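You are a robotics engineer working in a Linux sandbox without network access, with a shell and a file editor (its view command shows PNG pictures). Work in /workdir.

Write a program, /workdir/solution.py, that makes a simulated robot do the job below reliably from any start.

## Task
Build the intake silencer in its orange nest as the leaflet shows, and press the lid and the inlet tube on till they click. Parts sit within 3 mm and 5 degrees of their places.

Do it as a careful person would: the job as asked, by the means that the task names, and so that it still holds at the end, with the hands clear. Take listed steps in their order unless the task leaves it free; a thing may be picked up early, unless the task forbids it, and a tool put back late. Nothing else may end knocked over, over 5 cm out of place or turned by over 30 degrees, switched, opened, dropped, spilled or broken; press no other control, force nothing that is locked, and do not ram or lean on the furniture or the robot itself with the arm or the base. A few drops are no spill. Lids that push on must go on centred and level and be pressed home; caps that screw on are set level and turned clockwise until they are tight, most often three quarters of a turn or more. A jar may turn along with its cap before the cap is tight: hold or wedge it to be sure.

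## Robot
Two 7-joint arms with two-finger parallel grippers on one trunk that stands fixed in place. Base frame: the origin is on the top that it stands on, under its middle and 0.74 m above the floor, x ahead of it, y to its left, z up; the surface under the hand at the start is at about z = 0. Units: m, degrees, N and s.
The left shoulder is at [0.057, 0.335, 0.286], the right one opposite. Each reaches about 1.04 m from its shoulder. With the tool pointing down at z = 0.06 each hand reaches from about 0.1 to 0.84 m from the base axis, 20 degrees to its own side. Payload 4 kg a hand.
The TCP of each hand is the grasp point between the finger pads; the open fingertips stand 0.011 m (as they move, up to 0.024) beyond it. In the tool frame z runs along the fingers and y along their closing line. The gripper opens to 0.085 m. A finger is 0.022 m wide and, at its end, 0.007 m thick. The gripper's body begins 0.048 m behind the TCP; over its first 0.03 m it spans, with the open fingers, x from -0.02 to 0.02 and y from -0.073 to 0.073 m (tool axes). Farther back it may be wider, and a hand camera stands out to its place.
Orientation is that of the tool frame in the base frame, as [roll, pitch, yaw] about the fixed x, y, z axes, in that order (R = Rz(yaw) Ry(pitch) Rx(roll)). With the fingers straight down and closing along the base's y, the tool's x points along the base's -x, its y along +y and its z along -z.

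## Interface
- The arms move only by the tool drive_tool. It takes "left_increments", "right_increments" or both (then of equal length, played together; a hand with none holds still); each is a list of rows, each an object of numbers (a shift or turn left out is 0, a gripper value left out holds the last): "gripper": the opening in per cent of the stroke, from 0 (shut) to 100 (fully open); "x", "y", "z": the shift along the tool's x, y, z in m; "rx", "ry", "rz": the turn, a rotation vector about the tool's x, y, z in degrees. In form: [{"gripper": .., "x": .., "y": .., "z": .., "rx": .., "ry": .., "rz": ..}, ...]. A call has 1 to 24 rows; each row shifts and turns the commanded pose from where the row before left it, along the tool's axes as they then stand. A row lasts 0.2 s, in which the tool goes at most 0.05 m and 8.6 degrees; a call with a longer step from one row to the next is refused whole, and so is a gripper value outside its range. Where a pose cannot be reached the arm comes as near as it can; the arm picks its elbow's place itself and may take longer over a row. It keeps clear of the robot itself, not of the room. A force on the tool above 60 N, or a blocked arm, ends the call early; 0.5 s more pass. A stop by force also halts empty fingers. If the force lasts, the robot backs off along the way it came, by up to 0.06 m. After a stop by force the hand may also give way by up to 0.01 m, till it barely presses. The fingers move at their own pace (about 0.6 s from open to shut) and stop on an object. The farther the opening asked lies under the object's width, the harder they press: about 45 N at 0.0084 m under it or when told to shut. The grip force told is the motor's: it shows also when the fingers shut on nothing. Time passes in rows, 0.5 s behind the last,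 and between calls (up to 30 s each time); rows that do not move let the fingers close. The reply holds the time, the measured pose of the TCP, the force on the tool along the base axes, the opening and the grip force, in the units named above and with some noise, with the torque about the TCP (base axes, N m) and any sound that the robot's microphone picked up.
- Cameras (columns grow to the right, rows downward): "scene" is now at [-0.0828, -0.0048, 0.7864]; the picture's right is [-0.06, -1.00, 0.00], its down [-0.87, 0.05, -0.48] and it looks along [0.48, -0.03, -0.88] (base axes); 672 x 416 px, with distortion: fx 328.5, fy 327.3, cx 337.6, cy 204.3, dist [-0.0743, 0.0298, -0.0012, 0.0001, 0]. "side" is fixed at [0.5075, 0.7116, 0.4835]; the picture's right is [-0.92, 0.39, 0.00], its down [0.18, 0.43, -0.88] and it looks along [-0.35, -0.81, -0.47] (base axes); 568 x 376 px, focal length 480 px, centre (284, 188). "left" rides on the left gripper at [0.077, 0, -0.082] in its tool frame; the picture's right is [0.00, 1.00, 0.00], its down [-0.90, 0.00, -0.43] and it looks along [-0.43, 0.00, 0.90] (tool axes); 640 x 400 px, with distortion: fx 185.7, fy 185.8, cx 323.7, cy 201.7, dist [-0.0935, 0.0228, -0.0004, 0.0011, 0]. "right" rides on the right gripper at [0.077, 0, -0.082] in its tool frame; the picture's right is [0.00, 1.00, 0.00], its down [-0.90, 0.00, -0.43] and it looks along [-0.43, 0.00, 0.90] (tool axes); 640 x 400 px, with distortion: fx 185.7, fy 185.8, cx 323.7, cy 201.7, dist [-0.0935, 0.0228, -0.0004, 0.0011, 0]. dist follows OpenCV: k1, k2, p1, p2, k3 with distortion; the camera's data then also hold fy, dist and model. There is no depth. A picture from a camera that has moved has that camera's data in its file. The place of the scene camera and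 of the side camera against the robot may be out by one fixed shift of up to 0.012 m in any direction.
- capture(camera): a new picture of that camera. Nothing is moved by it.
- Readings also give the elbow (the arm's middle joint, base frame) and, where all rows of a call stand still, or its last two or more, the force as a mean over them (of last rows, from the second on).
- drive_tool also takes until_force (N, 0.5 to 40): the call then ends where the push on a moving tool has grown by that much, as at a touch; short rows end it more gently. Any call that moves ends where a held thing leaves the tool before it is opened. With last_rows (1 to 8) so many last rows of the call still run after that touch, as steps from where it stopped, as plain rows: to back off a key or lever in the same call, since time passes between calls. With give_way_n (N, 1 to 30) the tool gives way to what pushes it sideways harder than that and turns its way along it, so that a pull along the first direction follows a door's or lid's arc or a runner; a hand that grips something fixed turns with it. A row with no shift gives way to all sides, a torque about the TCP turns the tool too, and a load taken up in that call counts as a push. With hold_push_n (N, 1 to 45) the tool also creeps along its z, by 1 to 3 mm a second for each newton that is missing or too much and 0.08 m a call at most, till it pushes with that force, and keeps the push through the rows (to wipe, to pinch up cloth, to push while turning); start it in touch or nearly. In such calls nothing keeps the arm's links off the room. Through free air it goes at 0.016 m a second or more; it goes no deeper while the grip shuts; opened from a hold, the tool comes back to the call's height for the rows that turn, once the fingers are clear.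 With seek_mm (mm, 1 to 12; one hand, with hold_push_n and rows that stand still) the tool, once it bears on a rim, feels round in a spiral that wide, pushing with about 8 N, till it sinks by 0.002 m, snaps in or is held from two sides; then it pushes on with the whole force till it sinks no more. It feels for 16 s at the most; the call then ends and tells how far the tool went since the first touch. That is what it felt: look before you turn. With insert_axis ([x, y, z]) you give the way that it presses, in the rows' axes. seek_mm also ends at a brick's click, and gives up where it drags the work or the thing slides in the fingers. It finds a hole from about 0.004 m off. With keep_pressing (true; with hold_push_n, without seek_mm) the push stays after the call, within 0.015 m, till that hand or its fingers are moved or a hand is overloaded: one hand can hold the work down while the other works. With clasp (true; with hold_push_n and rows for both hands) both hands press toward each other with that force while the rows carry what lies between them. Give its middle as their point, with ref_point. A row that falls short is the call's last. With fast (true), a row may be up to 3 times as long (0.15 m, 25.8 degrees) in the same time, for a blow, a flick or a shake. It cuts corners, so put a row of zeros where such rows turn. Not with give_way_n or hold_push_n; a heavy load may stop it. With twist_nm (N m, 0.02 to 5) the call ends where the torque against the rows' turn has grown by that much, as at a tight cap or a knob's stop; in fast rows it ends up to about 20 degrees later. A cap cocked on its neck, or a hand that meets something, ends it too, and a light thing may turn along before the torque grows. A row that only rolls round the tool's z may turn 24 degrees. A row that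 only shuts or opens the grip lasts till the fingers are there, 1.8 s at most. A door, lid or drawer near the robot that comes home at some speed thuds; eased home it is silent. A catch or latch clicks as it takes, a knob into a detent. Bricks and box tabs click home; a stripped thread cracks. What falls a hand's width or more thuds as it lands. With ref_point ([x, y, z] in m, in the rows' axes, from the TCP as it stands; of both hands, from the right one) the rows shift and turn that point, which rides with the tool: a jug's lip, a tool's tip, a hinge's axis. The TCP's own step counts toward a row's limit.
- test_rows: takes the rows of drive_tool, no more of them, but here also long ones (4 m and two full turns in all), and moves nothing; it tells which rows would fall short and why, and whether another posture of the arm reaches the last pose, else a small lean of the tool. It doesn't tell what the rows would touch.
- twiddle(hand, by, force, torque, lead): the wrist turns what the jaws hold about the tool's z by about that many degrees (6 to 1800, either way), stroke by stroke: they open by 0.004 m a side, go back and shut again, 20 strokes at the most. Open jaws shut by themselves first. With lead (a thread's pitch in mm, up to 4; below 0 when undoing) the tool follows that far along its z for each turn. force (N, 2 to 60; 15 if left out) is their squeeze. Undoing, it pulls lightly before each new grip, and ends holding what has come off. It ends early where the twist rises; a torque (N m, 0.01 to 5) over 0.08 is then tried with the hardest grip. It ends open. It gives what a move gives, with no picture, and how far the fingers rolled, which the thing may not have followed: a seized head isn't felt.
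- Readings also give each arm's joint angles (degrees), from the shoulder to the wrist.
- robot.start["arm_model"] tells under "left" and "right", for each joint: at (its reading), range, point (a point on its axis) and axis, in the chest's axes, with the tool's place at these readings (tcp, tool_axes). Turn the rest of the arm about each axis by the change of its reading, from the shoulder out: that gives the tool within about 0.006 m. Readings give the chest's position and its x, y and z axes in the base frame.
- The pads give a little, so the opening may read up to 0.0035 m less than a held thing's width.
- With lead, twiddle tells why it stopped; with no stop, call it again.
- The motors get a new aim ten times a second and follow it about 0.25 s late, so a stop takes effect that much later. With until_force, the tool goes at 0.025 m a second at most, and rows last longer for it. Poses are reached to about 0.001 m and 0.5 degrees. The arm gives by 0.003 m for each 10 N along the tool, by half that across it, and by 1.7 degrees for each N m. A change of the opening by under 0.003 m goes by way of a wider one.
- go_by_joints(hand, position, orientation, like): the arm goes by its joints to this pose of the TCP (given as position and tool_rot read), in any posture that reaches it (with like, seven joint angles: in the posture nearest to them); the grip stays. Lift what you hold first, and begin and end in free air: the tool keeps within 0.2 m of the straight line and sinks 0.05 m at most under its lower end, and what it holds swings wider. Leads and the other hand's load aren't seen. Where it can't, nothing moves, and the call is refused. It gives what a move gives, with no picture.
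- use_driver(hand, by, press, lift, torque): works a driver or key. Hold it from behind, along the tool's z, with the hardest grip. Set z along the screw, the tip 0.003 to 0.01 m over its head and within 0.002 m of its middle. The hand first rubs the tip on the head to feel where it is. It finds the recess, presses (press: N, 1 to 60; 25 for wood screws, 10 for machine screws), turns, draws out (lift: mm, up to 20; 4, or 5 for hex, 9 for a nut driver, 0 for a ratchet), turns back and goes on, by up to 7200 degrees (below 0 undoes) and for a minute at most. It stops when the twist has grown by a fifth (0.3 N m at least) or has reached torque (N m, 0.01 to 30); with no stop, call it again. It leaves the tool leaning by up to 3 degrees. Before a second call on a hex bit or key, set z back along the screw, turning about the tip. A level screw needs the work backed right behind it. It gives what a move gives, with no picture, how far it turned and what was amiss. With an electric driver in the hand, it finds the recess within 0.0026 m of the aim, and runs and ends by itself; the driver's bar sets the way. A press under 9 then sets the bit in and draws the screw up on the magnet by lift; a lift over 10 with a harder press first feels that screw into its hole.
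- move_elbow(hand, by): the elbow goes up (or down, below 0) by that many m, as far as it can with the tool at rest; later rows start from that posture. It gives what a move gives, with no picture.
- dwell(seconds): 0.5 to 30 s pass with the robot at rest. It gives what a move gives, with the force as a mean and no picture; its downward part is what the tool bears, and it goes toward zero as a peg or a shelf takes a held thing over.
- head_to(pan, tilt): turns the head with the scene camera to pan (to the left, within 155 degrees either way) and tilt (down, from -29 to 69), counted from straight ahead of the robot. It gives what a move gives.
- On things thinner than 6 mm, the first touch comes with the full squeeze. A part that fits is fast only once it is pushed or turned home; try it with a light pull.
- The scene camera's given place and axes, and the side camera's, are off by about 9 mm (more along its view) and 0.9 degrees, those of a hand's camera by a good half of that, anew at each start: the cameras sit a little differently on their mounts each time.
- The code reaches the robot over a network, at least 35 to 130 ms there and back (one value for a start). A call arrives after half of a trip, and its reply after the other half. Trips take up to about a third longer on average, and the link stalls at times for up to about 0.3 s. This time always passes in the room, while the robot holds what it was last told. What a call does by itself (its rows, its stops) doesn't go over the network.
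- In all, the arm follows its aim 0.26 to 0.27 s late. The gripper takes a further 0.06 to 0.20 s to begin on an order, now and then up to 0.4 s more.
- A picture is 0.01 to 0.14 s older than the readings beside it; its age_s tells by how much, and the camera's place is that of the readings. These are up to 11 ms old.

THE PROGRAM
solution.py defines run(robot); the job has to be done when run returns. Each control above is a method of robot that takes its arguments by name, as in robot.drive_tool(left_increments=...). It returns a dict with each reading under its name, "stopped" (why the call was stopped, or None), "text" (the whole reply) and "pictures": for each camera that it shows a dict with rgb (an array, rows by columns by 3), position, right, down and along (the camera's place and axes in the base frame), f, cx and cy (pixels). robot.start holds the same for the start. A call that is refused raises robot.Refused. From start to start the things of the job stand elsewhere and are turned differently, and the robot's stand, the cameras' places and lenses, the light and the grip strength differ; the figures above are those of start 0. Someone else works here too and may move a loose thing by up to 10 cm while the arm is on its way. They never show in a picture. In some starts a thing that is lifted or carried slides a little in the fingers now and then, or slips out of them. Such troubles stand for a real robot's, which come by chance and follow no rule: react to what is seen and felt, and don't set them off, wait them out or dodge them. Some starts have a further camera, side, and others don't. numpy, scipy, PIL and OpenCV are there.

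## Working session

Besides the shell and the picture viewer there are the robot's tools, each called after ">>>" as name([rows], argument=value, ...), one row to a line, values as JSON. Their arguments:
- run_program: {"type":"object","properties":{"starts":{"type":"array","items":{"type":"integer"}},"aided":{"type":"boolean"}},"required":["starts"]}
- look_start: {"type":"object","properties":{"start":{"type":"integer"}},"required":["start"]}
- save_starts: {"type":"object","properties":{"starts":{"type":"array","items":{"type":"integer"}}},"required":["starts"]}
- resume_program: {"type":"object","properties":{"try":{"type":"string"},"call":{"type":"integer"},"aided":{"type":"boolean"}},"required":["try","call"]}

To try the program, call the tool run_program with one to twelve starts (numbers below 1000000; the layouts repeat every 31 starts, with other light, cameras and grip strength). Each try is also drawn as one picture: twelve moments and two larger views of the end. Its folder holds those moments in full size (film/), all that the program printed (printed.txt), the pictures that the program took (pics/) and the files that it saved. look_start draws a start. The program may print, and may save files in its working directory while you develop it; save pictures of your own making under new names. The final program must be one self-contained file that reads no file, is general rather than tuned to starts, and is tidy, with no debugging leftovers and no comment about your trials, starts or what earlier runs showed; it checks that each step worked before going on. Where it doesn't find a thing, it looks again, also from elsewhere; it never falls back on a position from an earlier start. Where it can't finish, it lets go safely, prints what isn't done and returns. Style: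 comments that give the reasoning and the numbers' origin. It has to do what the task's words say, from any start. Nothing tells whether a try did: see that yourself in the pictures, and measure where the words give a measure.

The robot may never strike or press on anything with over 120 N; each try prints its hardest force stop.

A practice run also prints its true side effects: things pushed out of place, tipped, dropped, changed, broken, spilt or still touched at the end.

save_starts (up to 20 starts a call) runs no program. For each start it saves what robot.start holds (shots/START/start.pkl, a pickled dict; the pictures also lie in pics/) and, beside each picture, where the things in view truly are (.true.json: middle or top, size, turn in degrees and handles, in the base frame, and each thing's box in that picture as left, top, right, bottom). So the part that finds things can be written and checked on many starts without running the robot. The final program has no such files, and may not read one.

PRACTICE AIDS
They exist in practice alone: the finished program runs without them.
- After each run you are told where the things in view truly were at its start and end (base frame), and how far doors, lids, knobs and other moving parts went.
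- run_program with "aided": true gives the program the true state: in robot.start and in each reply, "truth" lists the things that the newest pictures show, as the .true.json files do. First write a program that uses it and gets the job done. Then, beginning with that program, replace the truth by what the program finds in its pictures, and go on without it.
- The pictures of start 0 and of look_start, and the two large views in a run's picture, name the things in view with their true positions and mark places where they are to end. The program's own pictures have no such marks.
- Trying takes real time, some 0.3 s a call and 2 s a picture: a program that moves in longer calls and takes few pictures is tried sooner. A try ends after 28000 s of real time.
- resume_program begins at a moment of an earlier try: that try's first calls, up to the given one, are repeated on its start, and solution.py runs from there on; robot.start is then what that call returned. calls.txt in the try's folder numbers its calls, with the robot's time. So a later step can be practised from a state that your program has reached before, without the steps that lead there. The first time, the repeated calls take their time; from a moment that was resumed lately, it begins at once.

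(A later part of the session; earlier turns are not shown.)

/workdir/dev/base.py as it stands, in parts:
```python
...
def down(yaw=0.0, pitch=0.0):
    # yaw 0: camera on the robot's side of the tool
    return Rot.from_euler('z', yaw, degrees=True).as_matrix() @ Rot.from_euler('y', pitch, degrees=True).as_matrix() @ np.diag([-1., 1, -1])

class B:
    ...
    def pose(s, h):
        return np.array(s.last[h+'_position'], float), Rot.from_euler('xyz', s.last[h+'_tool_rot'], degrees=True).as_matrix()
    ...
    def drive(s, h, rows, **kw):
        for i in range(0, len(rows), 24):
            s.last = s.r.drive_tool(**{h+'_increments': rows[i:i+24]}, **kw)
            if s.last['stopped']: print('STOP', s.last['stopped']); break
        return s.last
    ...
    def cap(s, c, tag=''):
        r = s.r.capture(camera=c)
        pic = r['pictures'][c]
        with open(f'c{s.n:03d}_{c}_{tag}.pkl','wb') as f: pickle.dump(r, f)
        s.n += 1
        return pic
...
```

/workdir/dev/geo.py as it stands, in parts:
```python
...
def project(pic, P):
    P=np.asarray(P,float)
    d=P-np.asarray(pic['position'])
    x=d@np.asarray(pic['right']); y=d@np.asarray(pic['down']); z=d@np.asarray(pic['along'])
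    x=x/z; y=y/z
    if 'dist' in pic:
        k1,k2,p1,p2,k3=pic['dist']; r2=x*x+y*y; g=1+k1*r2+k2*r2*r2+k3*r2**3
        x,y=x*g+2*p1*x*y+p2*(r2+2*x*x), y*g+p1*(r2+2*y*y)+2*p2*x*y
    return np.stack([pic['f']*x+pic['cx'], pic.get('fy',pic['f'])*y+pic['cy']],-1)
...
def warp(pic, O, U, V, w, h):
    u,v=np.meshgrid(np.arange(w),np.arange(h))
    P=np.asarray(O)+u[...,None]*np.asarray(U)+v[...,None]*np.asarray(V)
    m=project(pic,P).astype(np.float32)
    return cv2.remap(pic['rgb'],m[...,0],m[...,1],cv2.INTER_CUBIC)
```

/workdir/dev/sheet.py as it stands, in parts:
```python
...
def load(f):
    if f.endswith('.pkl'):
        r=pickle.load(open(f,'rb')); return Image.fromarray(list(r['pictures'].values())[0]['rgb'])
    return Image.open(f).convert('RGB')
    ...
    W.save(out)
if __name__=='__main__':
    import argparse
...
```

View /tmp/a.png

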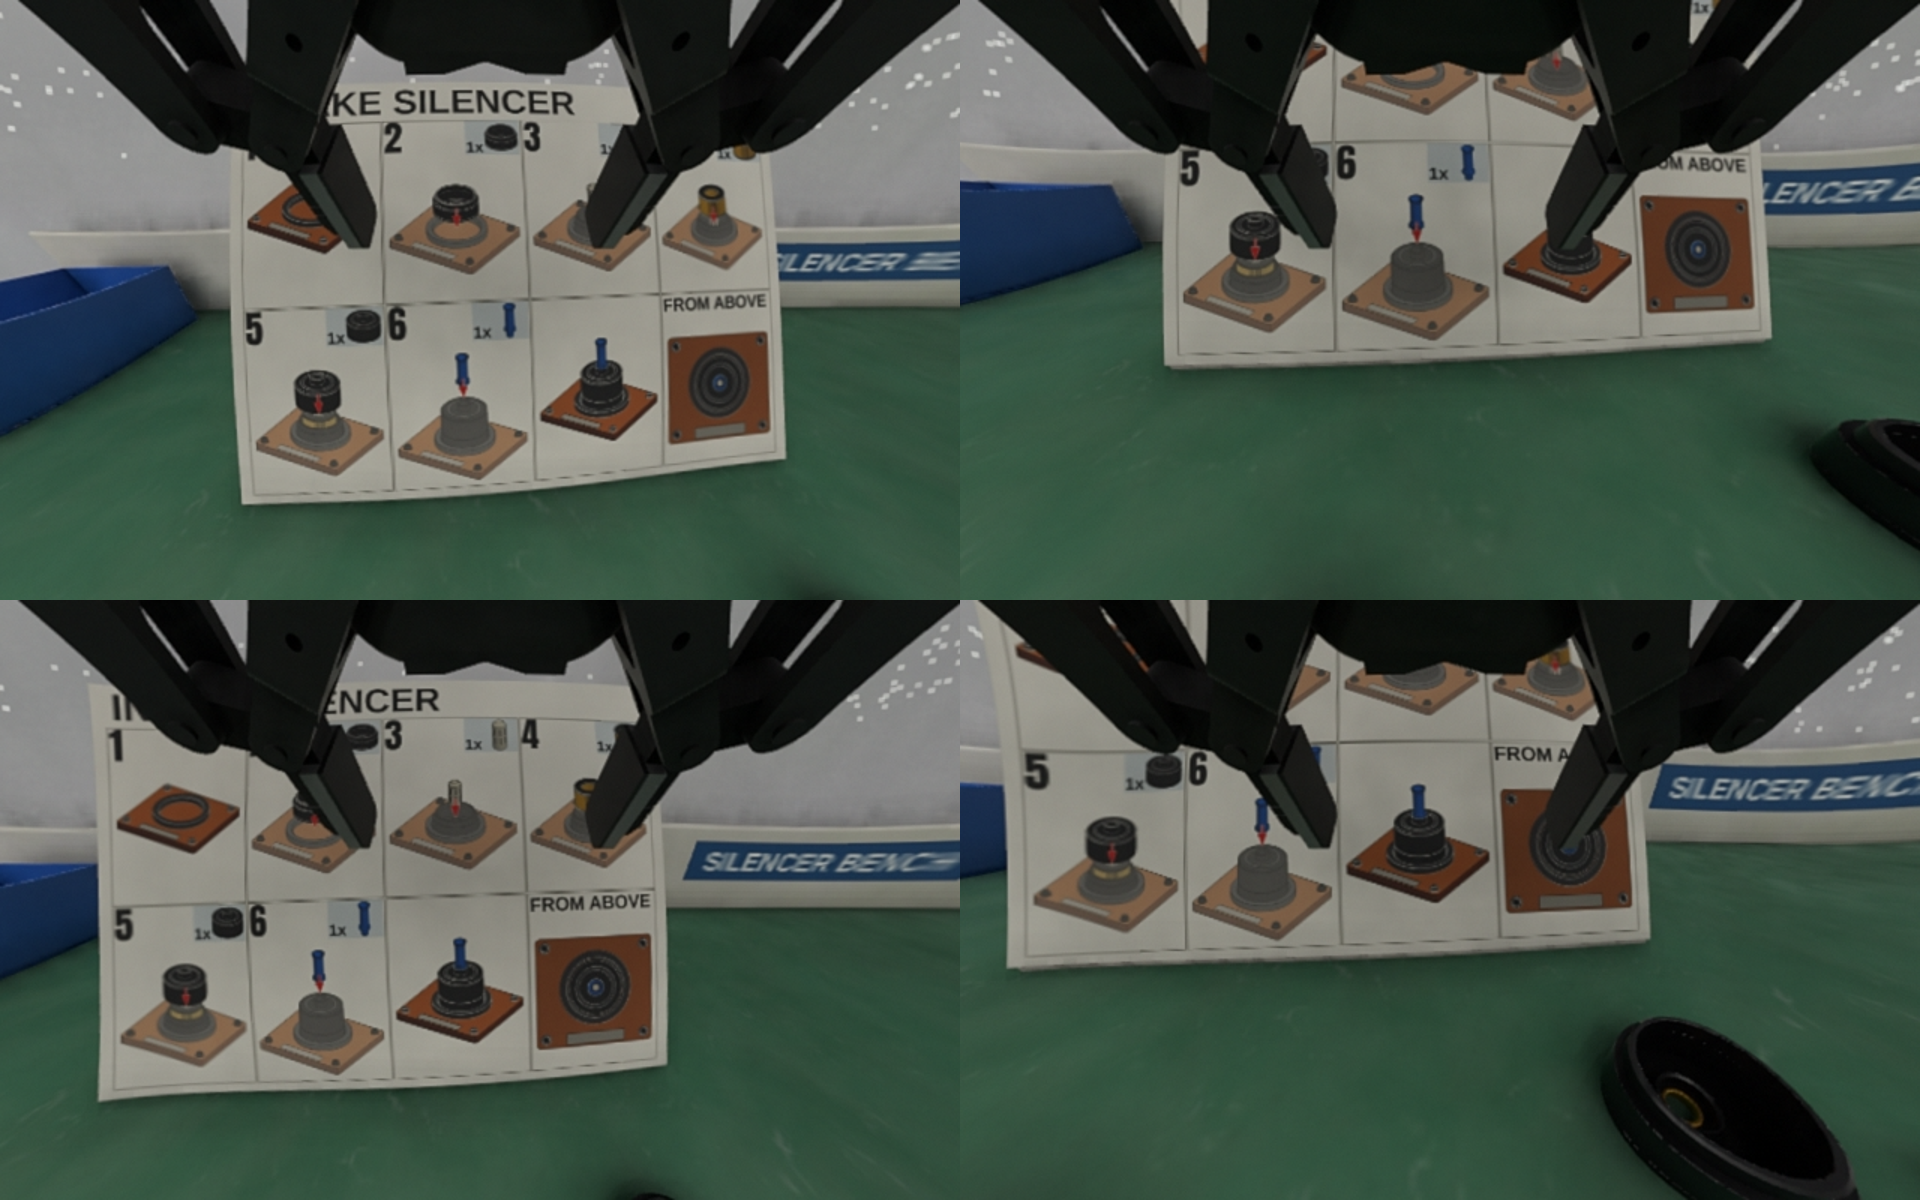

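```bash
cd /workdir; python3 -c "import torch" 2>&1 | tail -1; cat > dev/cal0.py <<'EOF'
import sys; sys.path.insert(0,'/workdir/dev')
from geo import *
import pickle, glob
from scipy.optimize import least_squares
from scipy.spatial.transform import Rotation as Rot
from scipy.ndimage import map_coordinates, gaussian_filter
def getpic(f): return list(pickle.load(open(f,'rb'))['pictures'].values())[0]
def corr(pic,m):
    A=np.stack([pic['right'],pic['down'],pic['along']],1)
    u,_,vt=np.linalg.svd(A); A=u@vt
    q=dict(pic); q['position']=pic['position']+A@m[:3]
    A=A@Rot.from_rotvec(m[3:]).as_matrix()
    q['right'],q['down'],q['along']=A.T
    return q
def circ(c,r,z,a): return np.stack([c[0]+r*np.cos(a),c[1]+r*np.sin(a),z+0*a],-1)
def edges(pic,chan,c,r,z,sign,w=4,n=72):
    a=np.linspace(0,2*np.pi,n,endpoint=False)
    u=project(pic,circ(c,r,z,a)); t=project(pic,circ(c,r,z,a+1e-3))-u
    nn=np.stack([t[:,1],-t[:,0]],1); nn/=np.linalg.norm(nn,axis=1,keepdims=True)
    nn*=np.sign(((project(pic,circ(c,r+1e-3,z,a))-u)*nn).sum(1))[:,None]
    s=np.arange(-w,w+.01,.1)
    P=u[:,None]+s[None,:,None]*nn[:,None]
    f=lambda Q: map_coordinates(chan,[Q[...,1],Q[...,0]],order=3,mode='nearest')
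    g=sign*(f(P+.5*nn[:,None])-f(P-.5*nn[:,None]))
    i=g.argmax(1); ok=(u[:,1]>5)&(u[:,1]<240)&(u[:,0]>5)&(u[:,0]<635)&(i>0)&(i<len(s)-1)
    return P[np.arange(n),i][ok]
if __name__=='__main__':
    fs=sorted(glob.glob('/workdir/runs/004_start0/c0*right*pkl'))
    for f in fs[:1]+fs[6:10]:
        p=getpic(f)
        im=warp(p,[0.35,0.12,0.016],[0,-0.0004,0],[-0.0004,0,0],400,400)
        cv2.imwrite('/tmp/w_'+f.split('/')[-1][:4]+'.png',im[...,::-1])
EOF
python3 dev/cal0.py; python3 dev/sheet.py /tmp/w_c*.png -s 1.2
```

```text
ModuleNotFoundError: No module named 'torch'
```

View /tmp/a.png

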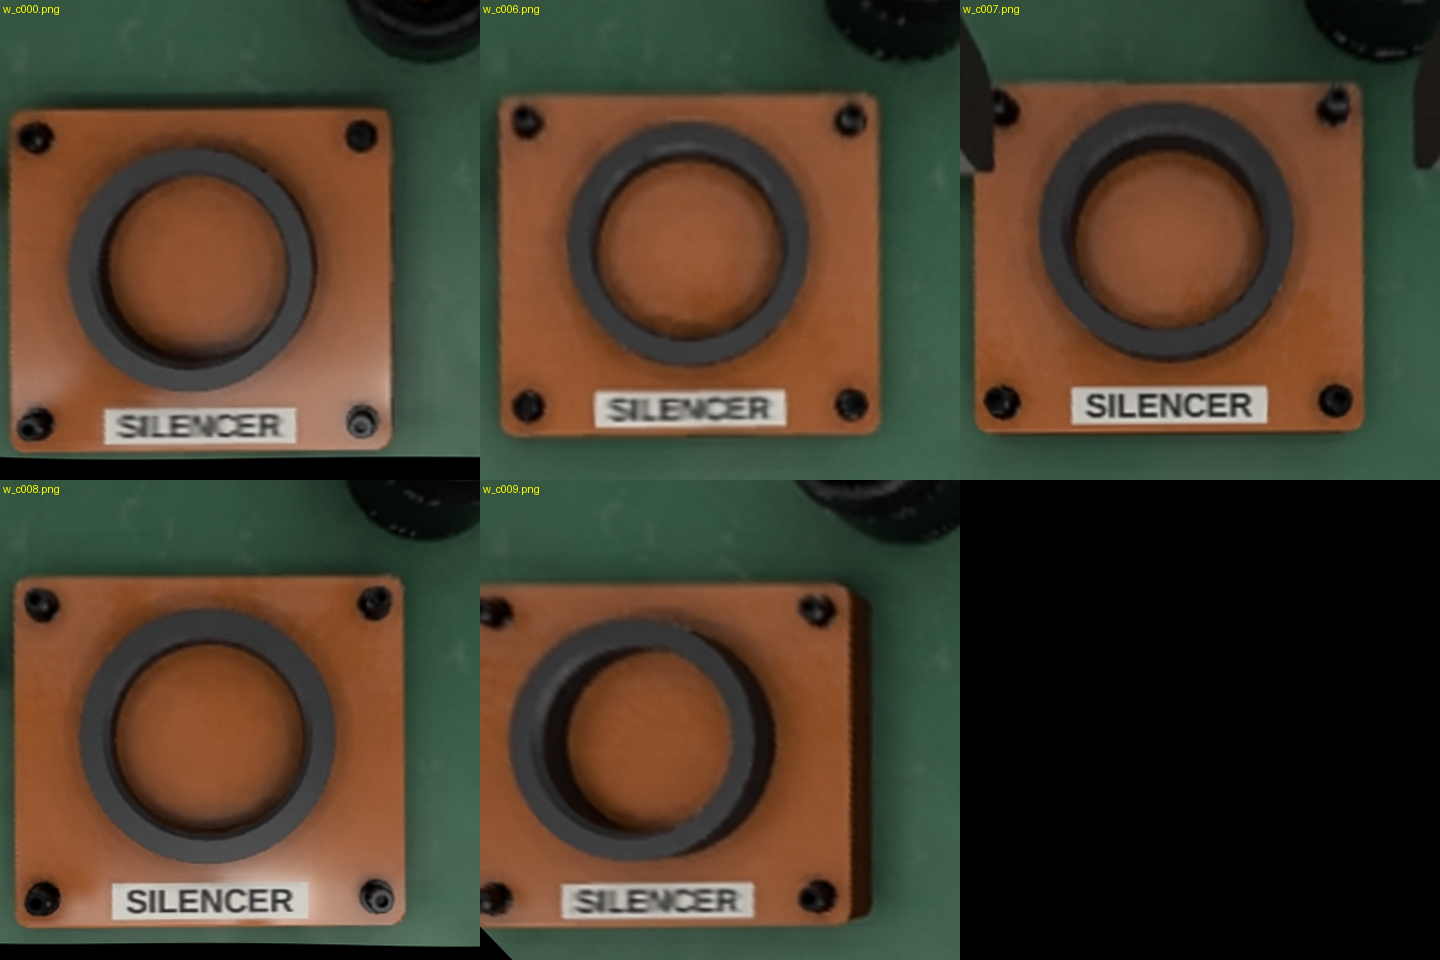

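```bash
cd /workdir; cat >> dev/base.py <<'EOF'

class C(B):
    """Tracks the commanded pose."""
    def __init__(s, robot):
        B.__init__(s, robot)
        s.cmd = {h: s.pose(h) for h in ('left','right')}
    def go(s, h, p, R, grip=None, step=0.045, settle=3, quiet=False, **kw):
        p = np.array(p, float)
        rows = s.rows(h, p, R, grip, step, start=s.cmd[h]) + [{'x':0.0}]*settle
        r = s.drive(h, rows, **kw)
        q, Q = s.pose(h)
        e = np.linalg.norm(q-p)
        s.cmd[h] = (p, R) if e < 0.006 and not r['stopped'] else (q, Q)
        if not quiet: print('go', h, np.round(p,4), 'err', np.round((q-p)*1000,1), np.round(np.degrees(Rot.from_matrix(Q@R.T).as_rotvec()),1), 'F', r[h+'_force'], 'gap', r[h+'_finger_gap'], 't', r['time'], 'J', r[h+'_joint angles'])
        return r
EOF
cat dev/base.py > solution.py; cat >> solution.py <<'EOF'
def run(robot):
    b = C(robot)
    T = dict(bowl=(0.364,-0.022), core=(0.294,0.129), el=(0.306,0.197), lid=(0.238,-0.16), tube=(0.137,-0.178), nest=(0.27,0.05), peg=(0.32,-0.14))
    b.go('left', [0.40,0.35,0.33], down(0))
    h='right'
    b.go(h, [0.35,-0.16,0.33], down(0), settle=0)
    for i in range(4):
        b.last = robot.dwell(seconds=0.5); print(b.last[h+'_position'], b.last[h+'_tool_rot'])
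    def look(h, k, yaw, pitch, d, z=0.015):
        R = down(yaw, pitch); al = R@np.array([-0.432,0,0.902])
        cam = np.array([*T[k], z]) - al*d
        p = cam - R@np.array([0.077,0,-0.082])
        q = b.cmd[h][0].copy()
        if p[2] < 0.1 or q[2] < 0.1:
            b.go(h, [q[0],q[1],max(q[2],0.11)], b.cmd[h][1], settle=0, quiet=True)
            b.go(h, [p[0],p[1],max(p[2],0.11)], R, settle=0, quiet=True)
        b.go(h, p, R); b.cap(h, k)
    for yaw,pitch,d in [(0,0,.25),(0,0,.15),(-60,0,.15),(-120,0,.15),(-120,0,.25),(-60,20,.15),(0,20,.15),(60,0,.15),(60,0,.25),(60,-25,.17)]:
        look(h,'nest',yaw,pitch,d)
    for k in ('bowl','lid'):
        for yaw,pitch,d in [(60,-35,.15),(60,-15,.14),(60,25,.14),(-30,25,.14)]:
            look(h,k,yaw,pitch,d)
    b.go(h, [0.3,-0.1,0.2], down(0))
    b.go(h, [0.4,-0.35,0.3], down(0))
    h='left'
    for yaw,pitch,d in [(0,0,.25),(0,0,.15),(-60,0,.15),(-120,0,.15),(-120,0,.25),(-60,20,.15),(-170,0,.15),(-60,-25,.17)]:
        look(h,'nest',yaw,pitch,d)
    for k in ('core','el'):
        for yaw,pitch,d in [(-60,25,.14),(-60,-15,.14),(-120,-35,.15)]:
            look(h,k,yaw,pitch,d)
    for yaw,pitch,d in [(-120,0,.2),(-120,0,.15),(-120,-30,.15),(-120,25,.14)]:
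        look(h,'tube',yaw,pitch,d,0.023)
EOF
```

```text
(no output)
```

>>> run_program(starts=[0], aided=true)

```text
start 0: the program ran to its end; ended at 164 s after 146 calls; force stops 0; side effects: none; picture: runs/005_start0/film.png
truly, at the start (base frame, m): silencer bowl middle [0.364, -0.022, 0.013], turned -117.0 degrees; slotted core middle [0.294, 0.129, 0.018], turned -9.0 degrees; pleated element middle [0.306, 0.197, 0.016], turned 39.0 degrees; silencer lid middle [0.238, -0.16, 0.019], turned 31.0 degrees; inlet tube middle [0.137, -0.178, 0.023], turned 178.0 degrees; leaflet middle [0.547, 0.138, 0.133], turned -86.0 degrees; white peg board middle [0.32, -0.14, 0.009], turned -90.0 degrees
truly, at the end (base frame, m): silencer bowl middle [0.364, -0.022, 0.013], turned -117.0 degrees; slotted core middle [0.294, 0.129, 0.018], turned -9.0 degrees; pleated element middle [0.306, 0.197, 0.016], turned 39.0 degrees; silencer lid middle [0.238, -0.16, 0.019], turned 31.0 degrees; inlet tube middle [0.137, -0.178, 0.023], turned 178.0 degrees; white peg board middle [0.32, -0.14, 0.009], turned -90.0 degrees
7.8]
go left [0.2761 0.0394 0.0683] err [-0.3  1.  -0.5] [-0.1  0.1  0.1] F [-0.2, 0.1, 0.9] gap 0.0852 t 101.2 J [14.7, 45.0, -57.6, 119.8, 54.4, 47.1, 133.6]
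go left [0.2639 0.0394 0.0683] err [ 0.3  1.6 -1.4] [-0.  -0.2  0.1] F [0.4, 0.7, 0.8] gap 0.0852 t 105.6 J [8.1, 70.7, -88.4, 121.1, 74.2, 78.9, 172.5]
go left [0.2855 0.0768 0.1585] err [-1.2  1.2 -0.6] [-0.1 -0.2  0.1] F [0.6, 0.7, 0.3] gap 0.0852 t 108.8 J [2.0, 73.6, -110.4, 117.9, 65.9, 99.5, 175.1]
go left [0.2848 0.0243 0.0609] err [0.1 0.9 0.3] [-0.1  0.   0. ] F [0.0, 0.6, 0.6] gap 0.0852 t 113.4 J [16.6, 75.9, -82.4, 96.5, 61.1, 93.6, 129.5]
go left [0.258  0.0479 0.0683] err [ 7.3 -7.5 40.9] [ 7.4 -3.7 38.9] F [-0.5, -0.3, 0.3] gap 0.0852 t 118.1 J [18.9, 89.1, -113.0, 112.7, 74.3, 117.2, 175.1]
go left [0.2565 0.0733 0.0812] err [ 1.  -3.4 19.7] [ 3.   0.4 -5.6] F [0.1, 0.3, -1.2] gap 0.0852 t 123.8 J [-5.7, 51.7, -86.0, 144.9, 94.8, 52.0, 98.9]
go left [0.3108 0.0998 0.0481] err [ 2.9  1.1 -0.7] [ 0.  -0.1 -0. ] F [0.0, -0.1, 0.1] gap 0.0852 t 128.1 J [10.0, 68.6, -69.4, 100.6, 54.5, 86.2, 141.2]
go left [0.2962 0.1251 0.062 ] err [ 1.5  1.1 -0.3] [ 0.1  0.2 -0.1] F [0.2, 0.0, -0.8] gap 0.0852 t 132.3 J [-14.9, 57.9, -80.3, 141.9, 91.5, 53.2, 110.9]
go left [0.3043 0.1468 0.0657] err [-2.7 -2.8 39.4] [ 4.3  0.2 12.5] F [-0.3, 0.0, -0.5] gap 0.0852 t 136.8 J [-14.5, 116.8, -145.8, 131.7, 74.0, 117.2, 175.2]
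go left [0.3228 0.1678 0.0481] err [0.3 0.1 0.3] [ 0.  -0.3 -0.4] F [0.4, -0.1, -0.4] gap 0.0852 t 141.6 J [-1.5, 76.4, -81.1, 108.6, 62.6, 95.7, 136.5]
go left [0.3082 0.1931 0.062 ] err [ 1.7 -1.2  1.8] [ 0.1  0.3 -0.2] F [-0.8, 1.1, -0.2] gap 0.0852 t 146.4 J [-31.5, 61.8, -85.9, 144.9, 89.3, 55.7, 124.3]
go left [0.3163 0.2148 0.0657] err [-4.5 -8.7 45.2] [ 6.6 -0.3 18.7] F [0.5, -0.3, 0.0] gap 0.0852 t 150.7 J [-25.8, 114.0, -145.5, 132.6, 68.4, 117.2, 175.2]
go left [ 0.1417 -0.1699  0.1214] err [1.7 1.1 0.7] [-0.1 -0.1 -0. ] F [0.5, 0.5, -0.5] gap 0.0852 t 153.9 J [45.1, 80.6, -101.7, 88.2, 80.8, 101.9, 164.8]
go left [ 0.1309 -0.1886  0.0763] err [1.7 0.1 1.1] [-0.1 -0.1 -0. ] F [-0.3, -0.3, 0.0] gap 0.0852 t 157.1 J [47.5, 84.4, -98.4, 86.6, 84.9, 98.7, 165.1]
go left [ 0.145  -0.1641  0.0753] err [-0.4  1.9 -0.6] [-0.   0.2 -0. ] F [1.1, -0.5, 0.2] gap 0.0852 t 160.6 J [24.6, 97.3, -106.7, 114.9, 98.9, 79.4, 162.0]
go left [ 0.1202 -0.2072  0.0561] err [ 7.6 16.2 52.3] [-16.6   9.9  -0.3] F [0.7, 0.8, -0.5] gap 0.0852 t 163.9 J [52.2, 79.5, -95.7, 78.7, 79.4, 103.2, 168.1]
```

```bash
cd /workdir; d=$(ls -d runs/* | tail -1); echo $d; cut -c1-200 $d/printed.txt
```

```text
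runs/005_start0
go left [0.4  0.35 0.33] err [-2.1  0.8 -0.6] [0.1 0.  0. ] F [-0.7, -0.4, 0.4] gap 0.0852 t 1.8 J [-57.3, 11.0, -63.4, 96.5, 10.1, 78.6, 172.4]
go right [ 0.35 -0.16  0.33] err [ 0.8 -0.7 -0.6] [-0.  -0.3  0. ] F [-0.1, -0.6, 0.5] gap 0.0851 t 2.8 J [-11.4, 7.0, -46.4, 97.3, 5.3, 77.7, 144.1]
[0.3513, -0.1607, 0.3291] [180.0, 0.0, 180.0]
[0.3513, -0.1607, 0.3291] [180.0, 0.0, 180.0]
[0.3513, -0.1607, 0.3291] [180.0, 0.0, 180.0]
[0.3513, -0.1607, 0.3291] [180.0, 0.0, 180.0]
go right [0.239  0.05   0.1585] err [-1.1  0.  -1.6] [ 0. -0. -0.] F [-0.8, -0.5, 0.1] gap 0.0851 t 9.6 J [35.6, 31.9, -42.8, 103.6, 26.1, 54.8, 90.5]
go right [0.2822 0.05   0.0683] err [-1.3 -0.5  0.1] [-0.  0. -0.] F [0.6, 0.3, 0.2] gap 0.0851 t 12.8 J [36.1, 42.0, -36.0, 105.4, 34.4, 44.1, 89.3]
go right [0.2761 0.0394 0.0683] err [-0.3 -0.1  0.4] [-0.1  0.1 -0. ] F [-0.2, 0.1, -0.4] gap 0.0851 t 17.2 J [44.7, 37.3, -21.6, 107.8, 20.8, 38.9, 41.3]
go right [0.2639 0.0394 0.0683] err [-1.  -0.1  1.4] [ 0.1  0.1 -0.1] F [1.0, 0.2, -0.6] gap 0.0851 t 21.7 J [56.9, 34.5, -5.8, 109.6, 5.5, 36.1, -6.2]
go right [0.2855 0.0768 0.1585] err [ 0.3 -1.3  0.3] [ 0.1  0.1 -0.1] F [0.5, 0.3, 0.1] gap 0.0851 t 25.1 J [55.9, 30.1, -7.1, 95.7, 4.3, 54.5, -4.6]
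go right [0.2848 0.0243 0.0609] err [-0.1  0.2  0.2] [-0.1 -0.1 -0. ] F [-0.5, 0.0, 0.3] gap 0.0851 t 29.7 J [18.9, 40.5, -35.0, 117.3, 7.4, 22.1, 67.4]
go right [0.2997 0.05   0.0609] err [-0.7 -0.4  1.5] [-0.   0.1 -0. ] F [1.5, 1.0, 0.2] gap 0.0851 t 34.5 J [21.5, 55.5, -46.8, 90.6, 23.6, 59.6, 108.7]
go right [0.2761 0.0606 0.0683] err [0.2 1.3 0.6] [ 0.  -0.1  0.1] F [0.6, 0.9, -0.7] gap 0.0851 t 39.1 J [28.3, 50.1, -53.8, 103.4, 50.1, 53.9, 135.4]
go right [0.2545 0.0232 0.1585] err [-1.2  0.7 -1.3] [ 0.1 -0.1  0. ] F [-0.3, -0.8, -0.5] gap 0.0851 t 42.4 J [20.4, 39.0, -63.6, 106.3, 40.2, 60.8, 139.9]
go right [0.2565 0.0267 0.0812] err [0.4 0.3 0.6] [0.  0.1 0. ] F [0.7, 0.1, -0.2] gap 0.0851 t 47.0 J [29.0, 34.5, -43.9, 135.8, 110.4, 25.6, 71.3]
go right [ 0.3537 -0.0398  0.0657] err [-0.1  1.1 -0.3] [0.  0.1 0.2] F [0.1, 0.2, 0.5] gap 0.0851 t 51.1 J [-5.0, 51.3, -56.6, 142.6, 143.0, 38.1, 71.1]
go right [ 0.3662 -0.0181  0.062 ] err [1.  1.  0.2] [ 0.1 -0.2 -0.1] F [-1.0, 0.6, 0.0] gap 0.0851 t 55.9 J [57.1, 32.7, 20.1, 122.5, 126.1, -19.2, 68.9]
go right [0.3808 0.0072 0.0481] err [ 1.4 -0.3  1.6] [ 0.2 -0.1  0. ] F [-0.2, 0.1, -0.5] gap 0.0851 t 60.2 J [67.8, 59.7, 38.1, 73.8, 156.2, -80.1, 30.7]
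go right [ 0.3932 -0.0388  0.0481] err [-0.7  1.6  1.4] [ 0.1  0.1 -0. ] F [0.2, 1.3, 0.2] gap 0.0851 t 65.8 J [55.2, 54.9, 48.2, 96.3, 122.8, -77.0, -13.5]
go right [ 0.2277 -0.1778  0.0657] err [58.  48.5 43.6] [ -5.9  22.1 -28.1] F [-0.3, 0.2, -0.4] gap 0.0851 t 70.7 J [33.9, 13.5, 3.9, 145.0, 115.6, -13.0, 59.9]
go right [ 0.2402 -0.1561  0.062 ] err [32.2 19.9 49. ] [  5.9   5.8 -21.4] F [-0.4, 0.5, 0.4] gap 0.0851 t 75.8 J [4.9, 14.7, -32.0, 145.2, 171.5, -7.0, 10.7]
go right [ 0.2548 -0.1308  0.0481] err [ 0.6 -0.6  0.5] [-0.4  0.   0.2] F [0.7, -0.8, -0.3] gap 0.0851 t 80.1 J [70.0, 42.2, 28.5, 114.7, 165.5, -53.1, 27.7]
go right [ 0.2672 -0.1768  0.0481] err [-0.6 -0.4  0.7] [-0.3  0.   0.1] F [-0.3, -0.2, -0.7] gap 0.0851 t 85.7 J [48.0, 42.4, 46.1, 129.3, 127.3, -58.2, 9.7]
go right [ 0.3 -0.1  0.2] err [ 0.1  0.3 -1.2] [-0.3 -0.   0.2] F [-0.6, -0.8, -0.3] gap 0.0851 t 88.0 J [93.9, 17.7, 63.2, 117.1, 161.3, -56.3, -21.0]
go right [ 0.4  -0.35  0.3 ] err [0.9 1.7 1.2] [-0.3  0.1  0.2] F [-0.5, -0.6, 0.2] gap 0.0851 t 90.6 J [59.8, 10.7, 74.4, 103.3, 169.6, -74.1, 17.4]
go left [0.239  0.05   0.1585] err [1.  1.3 1. ] [0.1 0.  0. ] F [-0.1, 0.1, 0.1] gap 0.0852 t 93.6 J [15.2, 24.9, -55.2, 118.6, 26.9, 49.9, 94.1]
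go left [0.2822 0.05   0.0683] err [ 1.3  0.6 -0.2] [ 0.1 -0.  -0. ] F [0.1, 0.4, -0.1] gap 0.0852 t 96.8 J [21.3, 37.1, -42.2, 120.7, 41.6, 37.8, 87.8]
go left [0.2761 0.0394 0.0683] err [-0.3  1.  -0.5] [-0.1  0.1  0.1] F [-0.2, 0.1, 0.9] gap 0.0852 t 101.2 J [14.7, 45.0, -57.6, 119.8, 54.4, 47.1, 133.6]
go left [0.2639 0.0394 0.0683] err [ 0.3  1.6 -1.4] [-0.  -0.2  0.1] F [0.4, 0.7, 0.8] gap 0.0852 t 105.6 J [8.1, 70.7, -88.4, 121.1, 74.2, 78.9, 172.5]
go left [0.2855 0.0768 0.1585] err [-1.2  1.2 -0.6] [-0.1 -0.2  0.1] F [0.6, 0.7, 0.3] gap 0.0852 t 108.8 J [2.0, 73.6, -110.4, 117.9, 65.9, 99.5, 175.1]
go left [0.2848 0.0243 0.0609] err [0.1 0.9 0.3] [-0.1  0.   0. ] F [0.0, 0.6, 0.6] gap 0.0852 t 113.4 J [16.6, 75.9, -82.4, 96.5, 61.1, 93.6, 129.5]
go left [0.258  0.0479 0.0683] err [ 7.3 -7.5 40.9] [ 7.4 -3.7 38.9] F [-0.5, -0.3, 0.3] gap 0.0852 t 118.1 J [18.9, 89.1, -113.0, 112.7, 74.3, 117.2, 175.1]
go left [0.2565 0.0733 0.0812] err [ 1.  -3.4 19.7] [ 3.   0.4 -5.6] F [0.1, 0.3, -1.2] gap 0.0852 t 123.8 J [-5.7, 51.7, -86.0, 144.9, 94.8, 52.0, 98.9]
go left [0.3108 0.0998 0.0481] err [ 2.9  1.1 -0.7] [ 0.  -0.1 -0. ] F [0.0, -0.1, 0.1] gap 0.0852 t 128.1 J [10.0, 68.6, -69.4, 100.6, 54.5, 86.2, 141.2]
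go left [0.2962 0.1251 0.062 ] err [ 1.5  1.1 -0.3] [ 0.1  0.2 -0.1] F [0.2, 0.0, -0.8] gap 0.0852 t 132.3 J [-14.9, 57.9, -80.3, 141.9, 91.5, 53.2, 110.9]
go left [0.3043 0.1468 0.0657] err [-2.7 -2.8 39.4] [ 4.3  0.2 12.5] F [-0.3, 0.0, -0.5] gap 0.0852 t 136.8 J [-14.5, 116.8, -145.8, 131.7, 74.0, 117.2, 175.2]
go left [0.3228 0.1678 0.0481] err [0.3 0.1 0.3] [ 0.  -0.3 -0.4] F [0.4, -0.1, -0.4] gap 0.0852 t 141.6 J [-1.5, 76.4, -81.1, 108.6, 62.6, 95.7, 136.5]
go left [0.3082 0.1931 0.062 ] err [ 1.7 -1.2  1.8] [ 0.1  0.3 -0.2] F [-0.8, 1.1, -0.2] gap 0.0852 t 146.4 J [-31.5, 61.8, -85.9, 144.9, 89.3, 55.7, 124.3]
go left [0.3163 0.2148 0.0657] err [-4.5 -8.7 45.2] [ 6.6 -0.3 18.7] F [0.5, -0.3, 0.0] gap 0.0852 t 150.7 J [-25.8, 114.0, -145.5, 132.6, 68.4, 117.2, 175.2]
go left [ 0.1417 -0.1699  0.1214] err [1.7 1.1 0.7] [-0.1 -0.1 -0. ] F [0.5, 0.5, -0.5] gap 0.0852 t 153.9 J [45.1, 80.6, -101.7, 88.2, 80.8, 101.9, 164.8]
go left [ 0.1309 -0.1886  0.0763] err [1.7 0.1 1.1] [-0.1 -0.1 -0. ] F [-0.3, -0.3, 0.0] gap 0.0852 t 157.1 J [47.5, 84.4, -98.4, 86.6, 84.9, 98.7, 165.1]
go left [ 0.145  -0.1641  0.0753] err [-0.4  1.9 -0.6] [-0.   0.2 -0. ] F [1.1, -0.5, 0.2] gap 0.0852 t 160.6 J [24.6, 97.3, -106.7, 114.9, 98.9, 79.4, 162.0]
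go left [ 0.1202 -0.2072  0.0561] err [ 7.6 16.2 52.3] [-16.6   9.9  -0.3] F [0.7, 0.8, -0.5] gap 0.0852 t 163.9 J [52.2, 79.5, -95.7, 78.7, 79.4, 103.2, 168.1]
```

```bash
cd /workdir; cat > dev/cal1.py <<'EOF'
from cal0 import *
def measure(pic,chan,P,Pout,sign,w):
    u=project(pic,P[0]); t=project(pic,P[1])-u
    nn=np.stack([t[:,1],-t[:,0]],1); nn/=np.linalg.norm(nn,axis=1,keepdims=True)
    nn*=np.sign(((project(pic,Pout)-u)*nn).sum(1))[:,None]
    s=np.arange(-w,w+.01,.1)
    Q=u[:,None]+s[None,:,None]*nn[:,None]
    f=lambda Q: map_coordinates(chan,[Q[...,1],Q[...,0]],order=3,mode='nearest',prefilter=False)
    g=sign*(f(Q+.5*nn[:,None])-f(Q-.5*nn[:,None]))
    i=g.argmax(1); ok=(u[:,1]>5)&(u[:,1]<240)&(u[:,0]>5)&(u[:,0]<635)&(i>0)&(i<len(s)-1)&(g.max(1)>5)
    return Q[np.arange(len(u)),i],nn,ok
a=np.linspace(0,2*np.pi,90,endpoint=False)
def model(g,cam,da=0,dr=0):
    cx,cy,ro,ri,zt,x0,x1,y0,y1,yaw=g
    c=np.array([cx,cy]); e=np.stack([np.cos(a),np.sin(a)],1)
    facing=((cam[:2]-c)@e.T)
    out=[circ(c,ro+dr,np.where(facing>ro,0.010,zt),a+da), circ(c,ri-dr,np.where(facing>ri,zt,0.010),a+da)]
    s=np.linspace(-.04,.04,20)+da*.05
    R=np.array([[np.cos(yaw),-np.sin(yaw)],[np.sin(yaw),np.cos(yaw)]])
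    for L in (np.stack([x0-dr+0*s,s],1),np.stack([x1+dr+0*s,s],1),np.stack([s,y0-dr+0*s],1),np.stack([s,y1+dr+0*s],1)):
        out.append(np.c_[c+L@R.T,0.010+0*s])
    return np.concatenate(out)
def vis(g,cam):
    c=g[:2]; e=np.stack([np.cos(a),np.sin(a)],1); facing=((cam[:2]-c)@e.T)
    d=cam[:2]-c
    return np.r_[facing<g[2], facing<g[3], np.repeat([d[0]>g[5],d[0]<g[6],d[1]>g[7],d[1]<g[8]],20)]
res={}
for h in ('right','left'):
    pics=[getpic(f) for f in sorted(glob.glob(f'/workdir/runs/005_start0/c*{h}_nest.pkl'))]
    ch=[p['rgb'][...,0].astype(float) for p in pics]
    x=np.r_[np.zeros(6),0.268,0.051,0.039,0.029,0.016,-0.062,0.048,-0.06,0.06,0]
    for it,w in enumerate((7,6,5,4,3,2,2,2)):
        obs=[]
        for p,c in zip(pics,ch):
            q=corr(p,x[:6]); g=x[6:]; cam=q['position']
            sign=np.r_[np.ones(180),-np.ones(80)][:,None]
            u,nn,ok=measure(q,c,(model(g,cam),model(g,cam,da=1e-3)),model(g,cam,dr=1e-3),sign,w)
            obs.append((u,nn,ok&vis(g,cam),cam))
        def f(x):
            return np.concatenate([(((project(corr(p,x[:6]),model(x[6:],cam))-u)*nn).sum(1))[ok] for p,(u,nn,ok,cam) in zip(pics,obs)])
        r=least_squares(f,x,loss='cauchy',f_scale=w/5,x_scale=1e-3); x=r.x
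    print(h,'mount mm',np.round(x[:3]*1000,2),'deg',np.round(np.degrees(x[3:6]),2),'geo',np.round(x[6:]*1000,2),'med res',np.median(abs(r.fun)),len(r.fun))
    k=0
    for (u,nn,ok,cam) in obs:
        print('  ',np.round(np.median(abs(r.fun[k:k+ok.sum()])),2),end=''); k+=ok.sum()
    print()
    res[h]=x
pickle.dump(res,open('/workdir/dev/cal5.pkl','wb'))
EOF
cd dev; python3 cal1.py
```

```text
right mount mm [ 0.28 -1.83 16.94] deg [-0.48 -0.05 -0.16] geo [269.81  50.09  36.92  28.52  17.33 -57.69  49.83 -59.74  59.83   8.71] med res 0.10127147496690345 1658
   0.1   0.1   0.1   0.1   0.1   0.1   0.1   0.1   0.1   0.1
left mount mm [1.73 2.04 8.06] deg [-0.56  0.64 -0.19] geo [270.22  49.44  37.13  28.75  17.55 -58.09  50.19 -60.33  60.16   4.7 ] med res 0.19717315955190912 1408
   0.1   0.1   0.2   0.1   0.2   0.2   0.2   0.2
```

```bash
cd /workdir/dev; cat > prof.py <<'EOF'
from cal0 import *
cal=pickle.load(open('cal5.pkl','rb'))
T = dict(bowl=(0.364,-0.022), core=(0.294,0.129), el=(0.306,0.197), lid=(0.238,-0.16), tube=(0.137,-0.178))
ims=[]
for f in sorted(glob.glob('/workdir/runs/005_start0/c*.pkl')):
    _,h,k=f.split('/')[-1][:-4].split('_')
    if k=='nest': continue
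    p=corr(getpic(f),cal[h][:6]); c=np.array([*T[k],0.018])
    d=c-p['position']; el=np.degrees(np.arctan2(-d[2],np.hypot(*d[:2]))); d/=np.linalg.norm(d)
    U=np.cross(d,[0,0,1.]); U/=np.linalg.norm(U); V=np.cross(d,U)
    s=0.0002
    im=warp(p,c-190*s*U-190*s*V,s*U,s*V,380,380)
    im=(255*(im/255.)**0.55).astype(np.uint8)
    cv2.putText(im,f'{f.split("/")[-1][:4]} {el:.0f}',(5,15),0,.5,(255,255,0))
    ims.append(im)
while len(ims)%5: ims.append(0*ims[0])
cv2.imwrite('/tmp/a.png',np.vstack([np.hstack(ims[i:i+5]) for i in range(0,len(ims),5)])[...,::-1])
EOF
python3 prof.py
```

```text
(no output)
```

View /tmp/a.png

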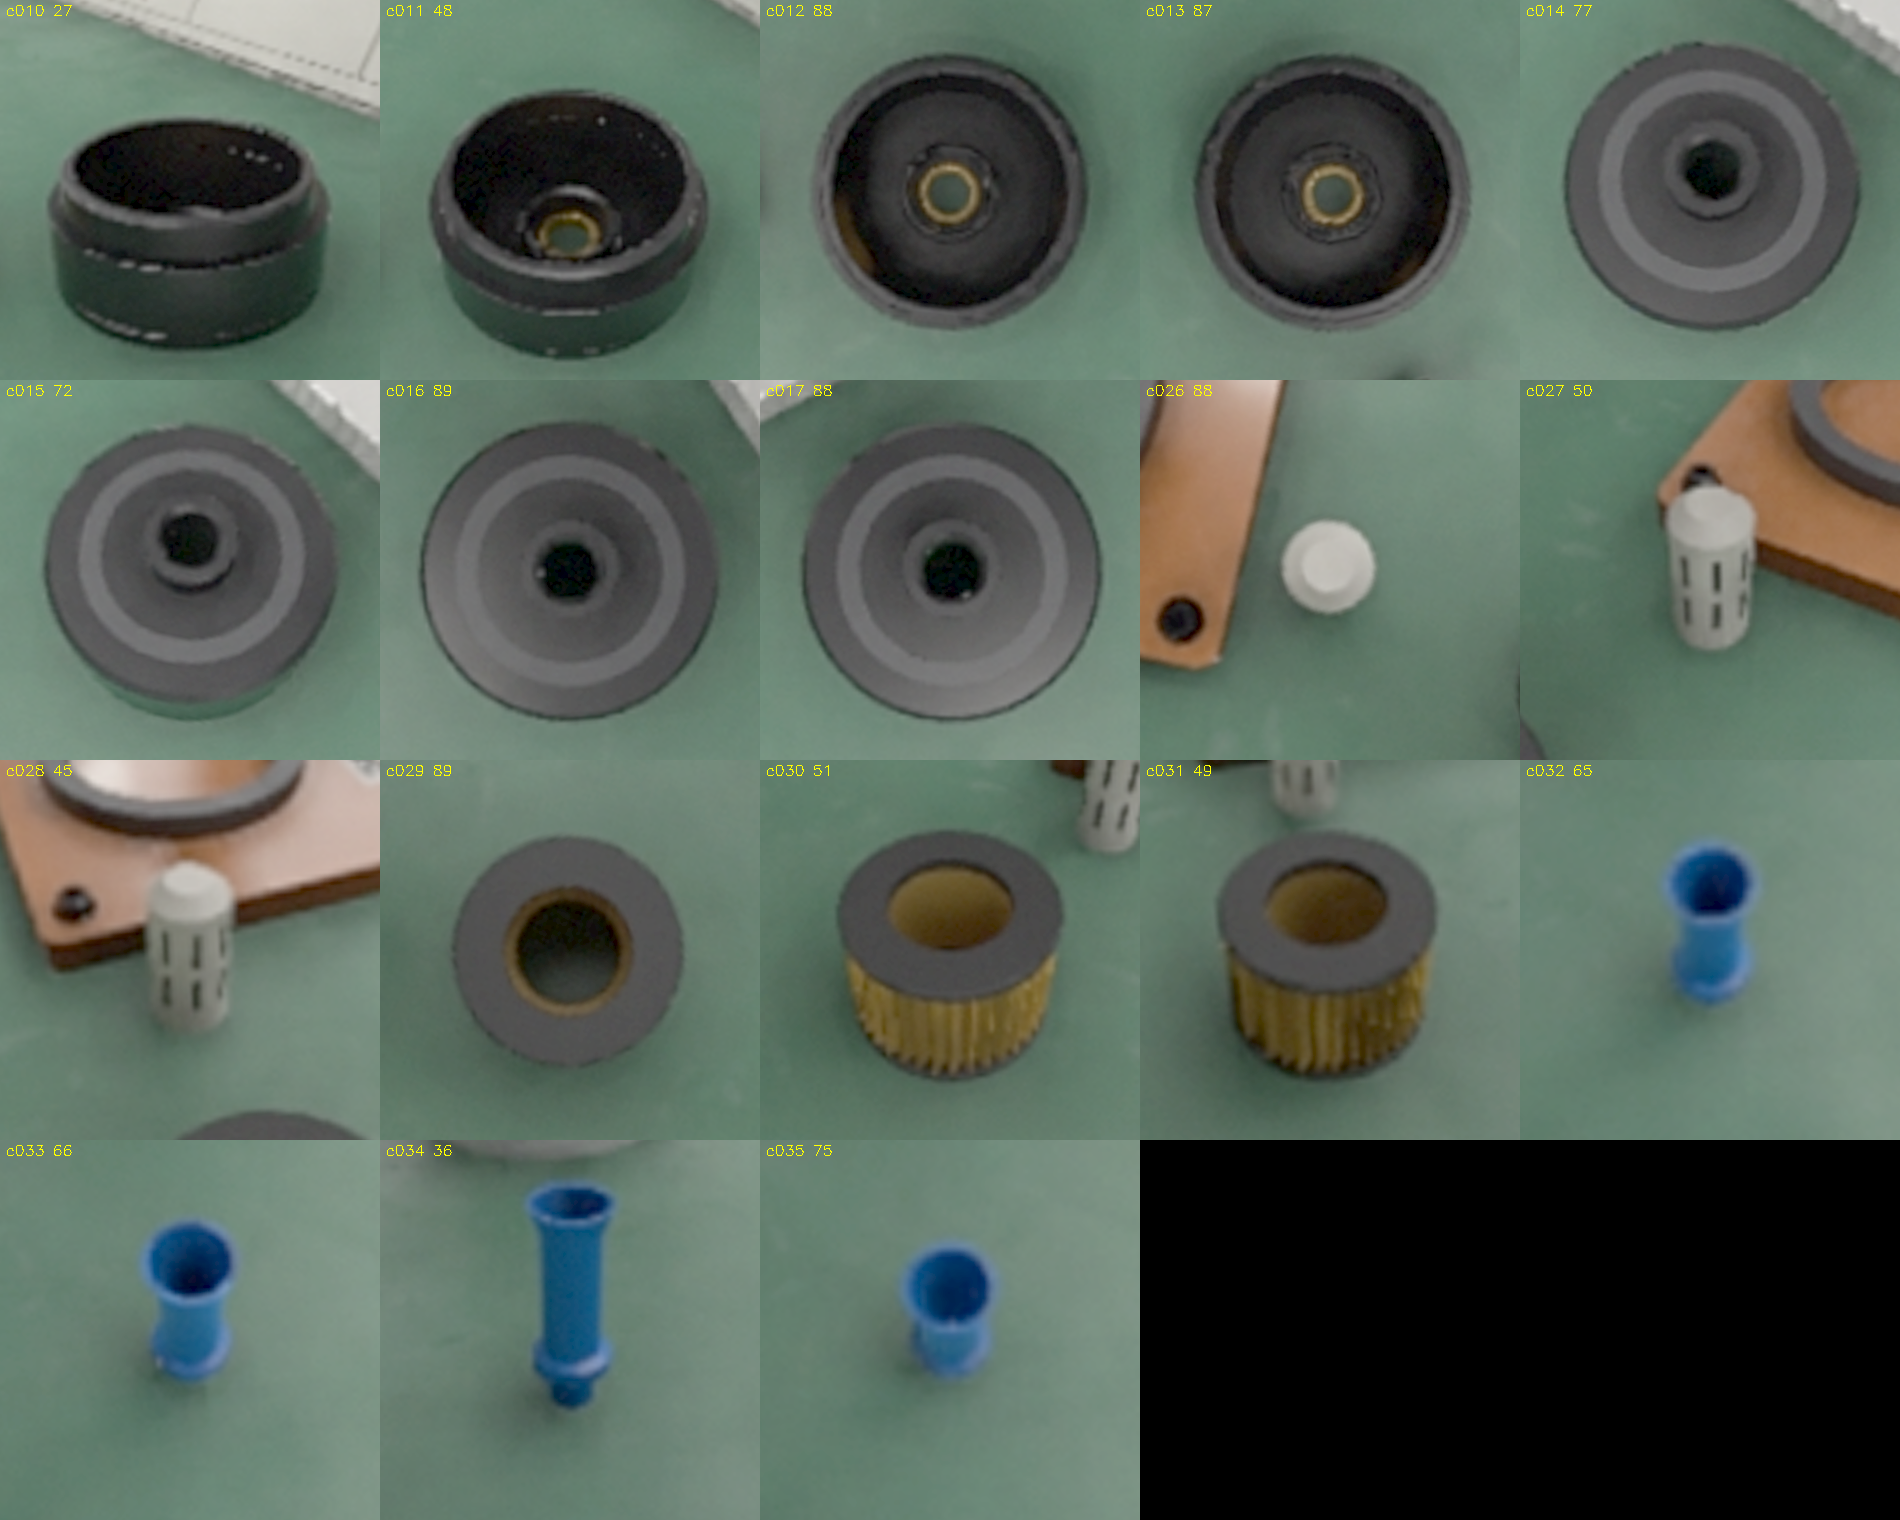

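```bash
cd /workdir; cat >> dev/base.py <<'EOF'
    def info(s, h, tag):
        r = s.last
        extra = [l for l in r['text'].split('\n') if not l.startswith(('left_','right_','chest','head','time','left joints','right joints'))]
        print(tag, 't', r['time'], r[h+'_position'], r[h+'_tool_rot'], 'F', r[h+'_force'], 'T', r[h+'_ft_torque'], 'gap', r[h+'_finger_gap'], r[h+'_grasp_force'], extra)
    def grip(s, h, gap):
        s.drive(h, [{'gripper': max(0., min(100., gap/0.085*100))}]); s.info(h, 'grip')
    def sync(s, h):
        s.cmd[h] = (s.pose(h)[0], s.cmd[h][1])
    def fine(s, h, p, R):
        s.go(h, p, R, quiet=True)
        e = np.array(p) - s.pose(h)[0]
        s.go(h, np.array(p)+e, R, quiet=True)
        s.info(h, 'fine %s' % np.round(p,4))
def ext(g): return 0.011 + np.sqrt(0.0571**2-(0.0376-(0.085-g)/2)**2)-0.043
EOF
cat dev/base.py > solution.py; cat >> solution.py <<'EOF'
def run(robot):
    b = C(robot)
    T = dict(bowl=(0.364,-0.022), core=(0.294,0.129), el=(0.306,0.197), lid=(0.238,-0.16), tube=(0.137,-0.178), nest=(0.27,0.05), peg=(0.32,-0.14))
    W = dict(bowl=.056, core=.016, el=.042, lid=.056, tube=.016)
    TIP = dict(bowl=.010, core=.021, el=.024, lid=.010, tube=.020)
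    SEAT = dict(bowl=.010, core=.013, el=.013, lid=.027, tube=.056)
    ABOVE = dict(bowl=.022, core=.030, el=.054, lid=.052, tube=.068)
    b.go('right', [0.4,-0.4,0.33], down(0))
    h='left'
    b.go(h, [0.35,0.1,0.25], down(30))
    for k in ('bowl','core','el','lid','tube'):
        print('=====',k)
        R = down(60 if k not in ('core','el') else 80)
        x,y = T[k]; z = TIP[k]+ext(W[k])
        b.go(h,[x,y,0.13],R,grip=min(100,(W[k]+0.024)/0.085*100))
        b.fine(h,[x,y,z],R); b.cap(h,k+'_pre')
        b.grip(h, W[k]-0.0085); b.cap(h,k+'_held')
        b.go(h,[x,y,0.13],R); b.info(h,'lifted'); b.cap(h,k+'_up')
        x,y = T['nest']
        b.go(h,[x,y,0.13],R,quiet=True)
        b.fine(h,[x,y,z+ABOVE[k]],R); b.cap(h,k+'_over')
        n = int((ABOVE[k]-SEAT[k]+0.006)/0.003)+1
        b.drive(h,[{'z':0.003}]*n, until_force=5); b.info(h,'touch'); print('foot', b.pose(h)[0][2]-z)
        b.cap(h,k+'_touch'); b.cap('side',k+'_touch')
        for f in ((8,) if k in ('bowl','core','el') else (8,15,25,35,45)):
            b.drive(h,[{'z':0.0}]*6, hold_push_n=f); b.info(h,'push %d'%f); print('foot', b.pose(h)[0][2]-z)
        b.cap(h,k+'_pushed')
        b.drive(h,[{'z':-0.0005}]); b.info(h,'back')
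        b.grip(h, W[k]+0.008)
        b.sync(h)
        b.go(h,[x,y,0.14],R); b.grip(h,0.085); b.cap(h,k+'_done'); print(b.r.capture(camera='scene')['truth'][:5])
    b.go(h,[0.35,0.2,0.25],R)
EOF
```

```text
(no output)
```

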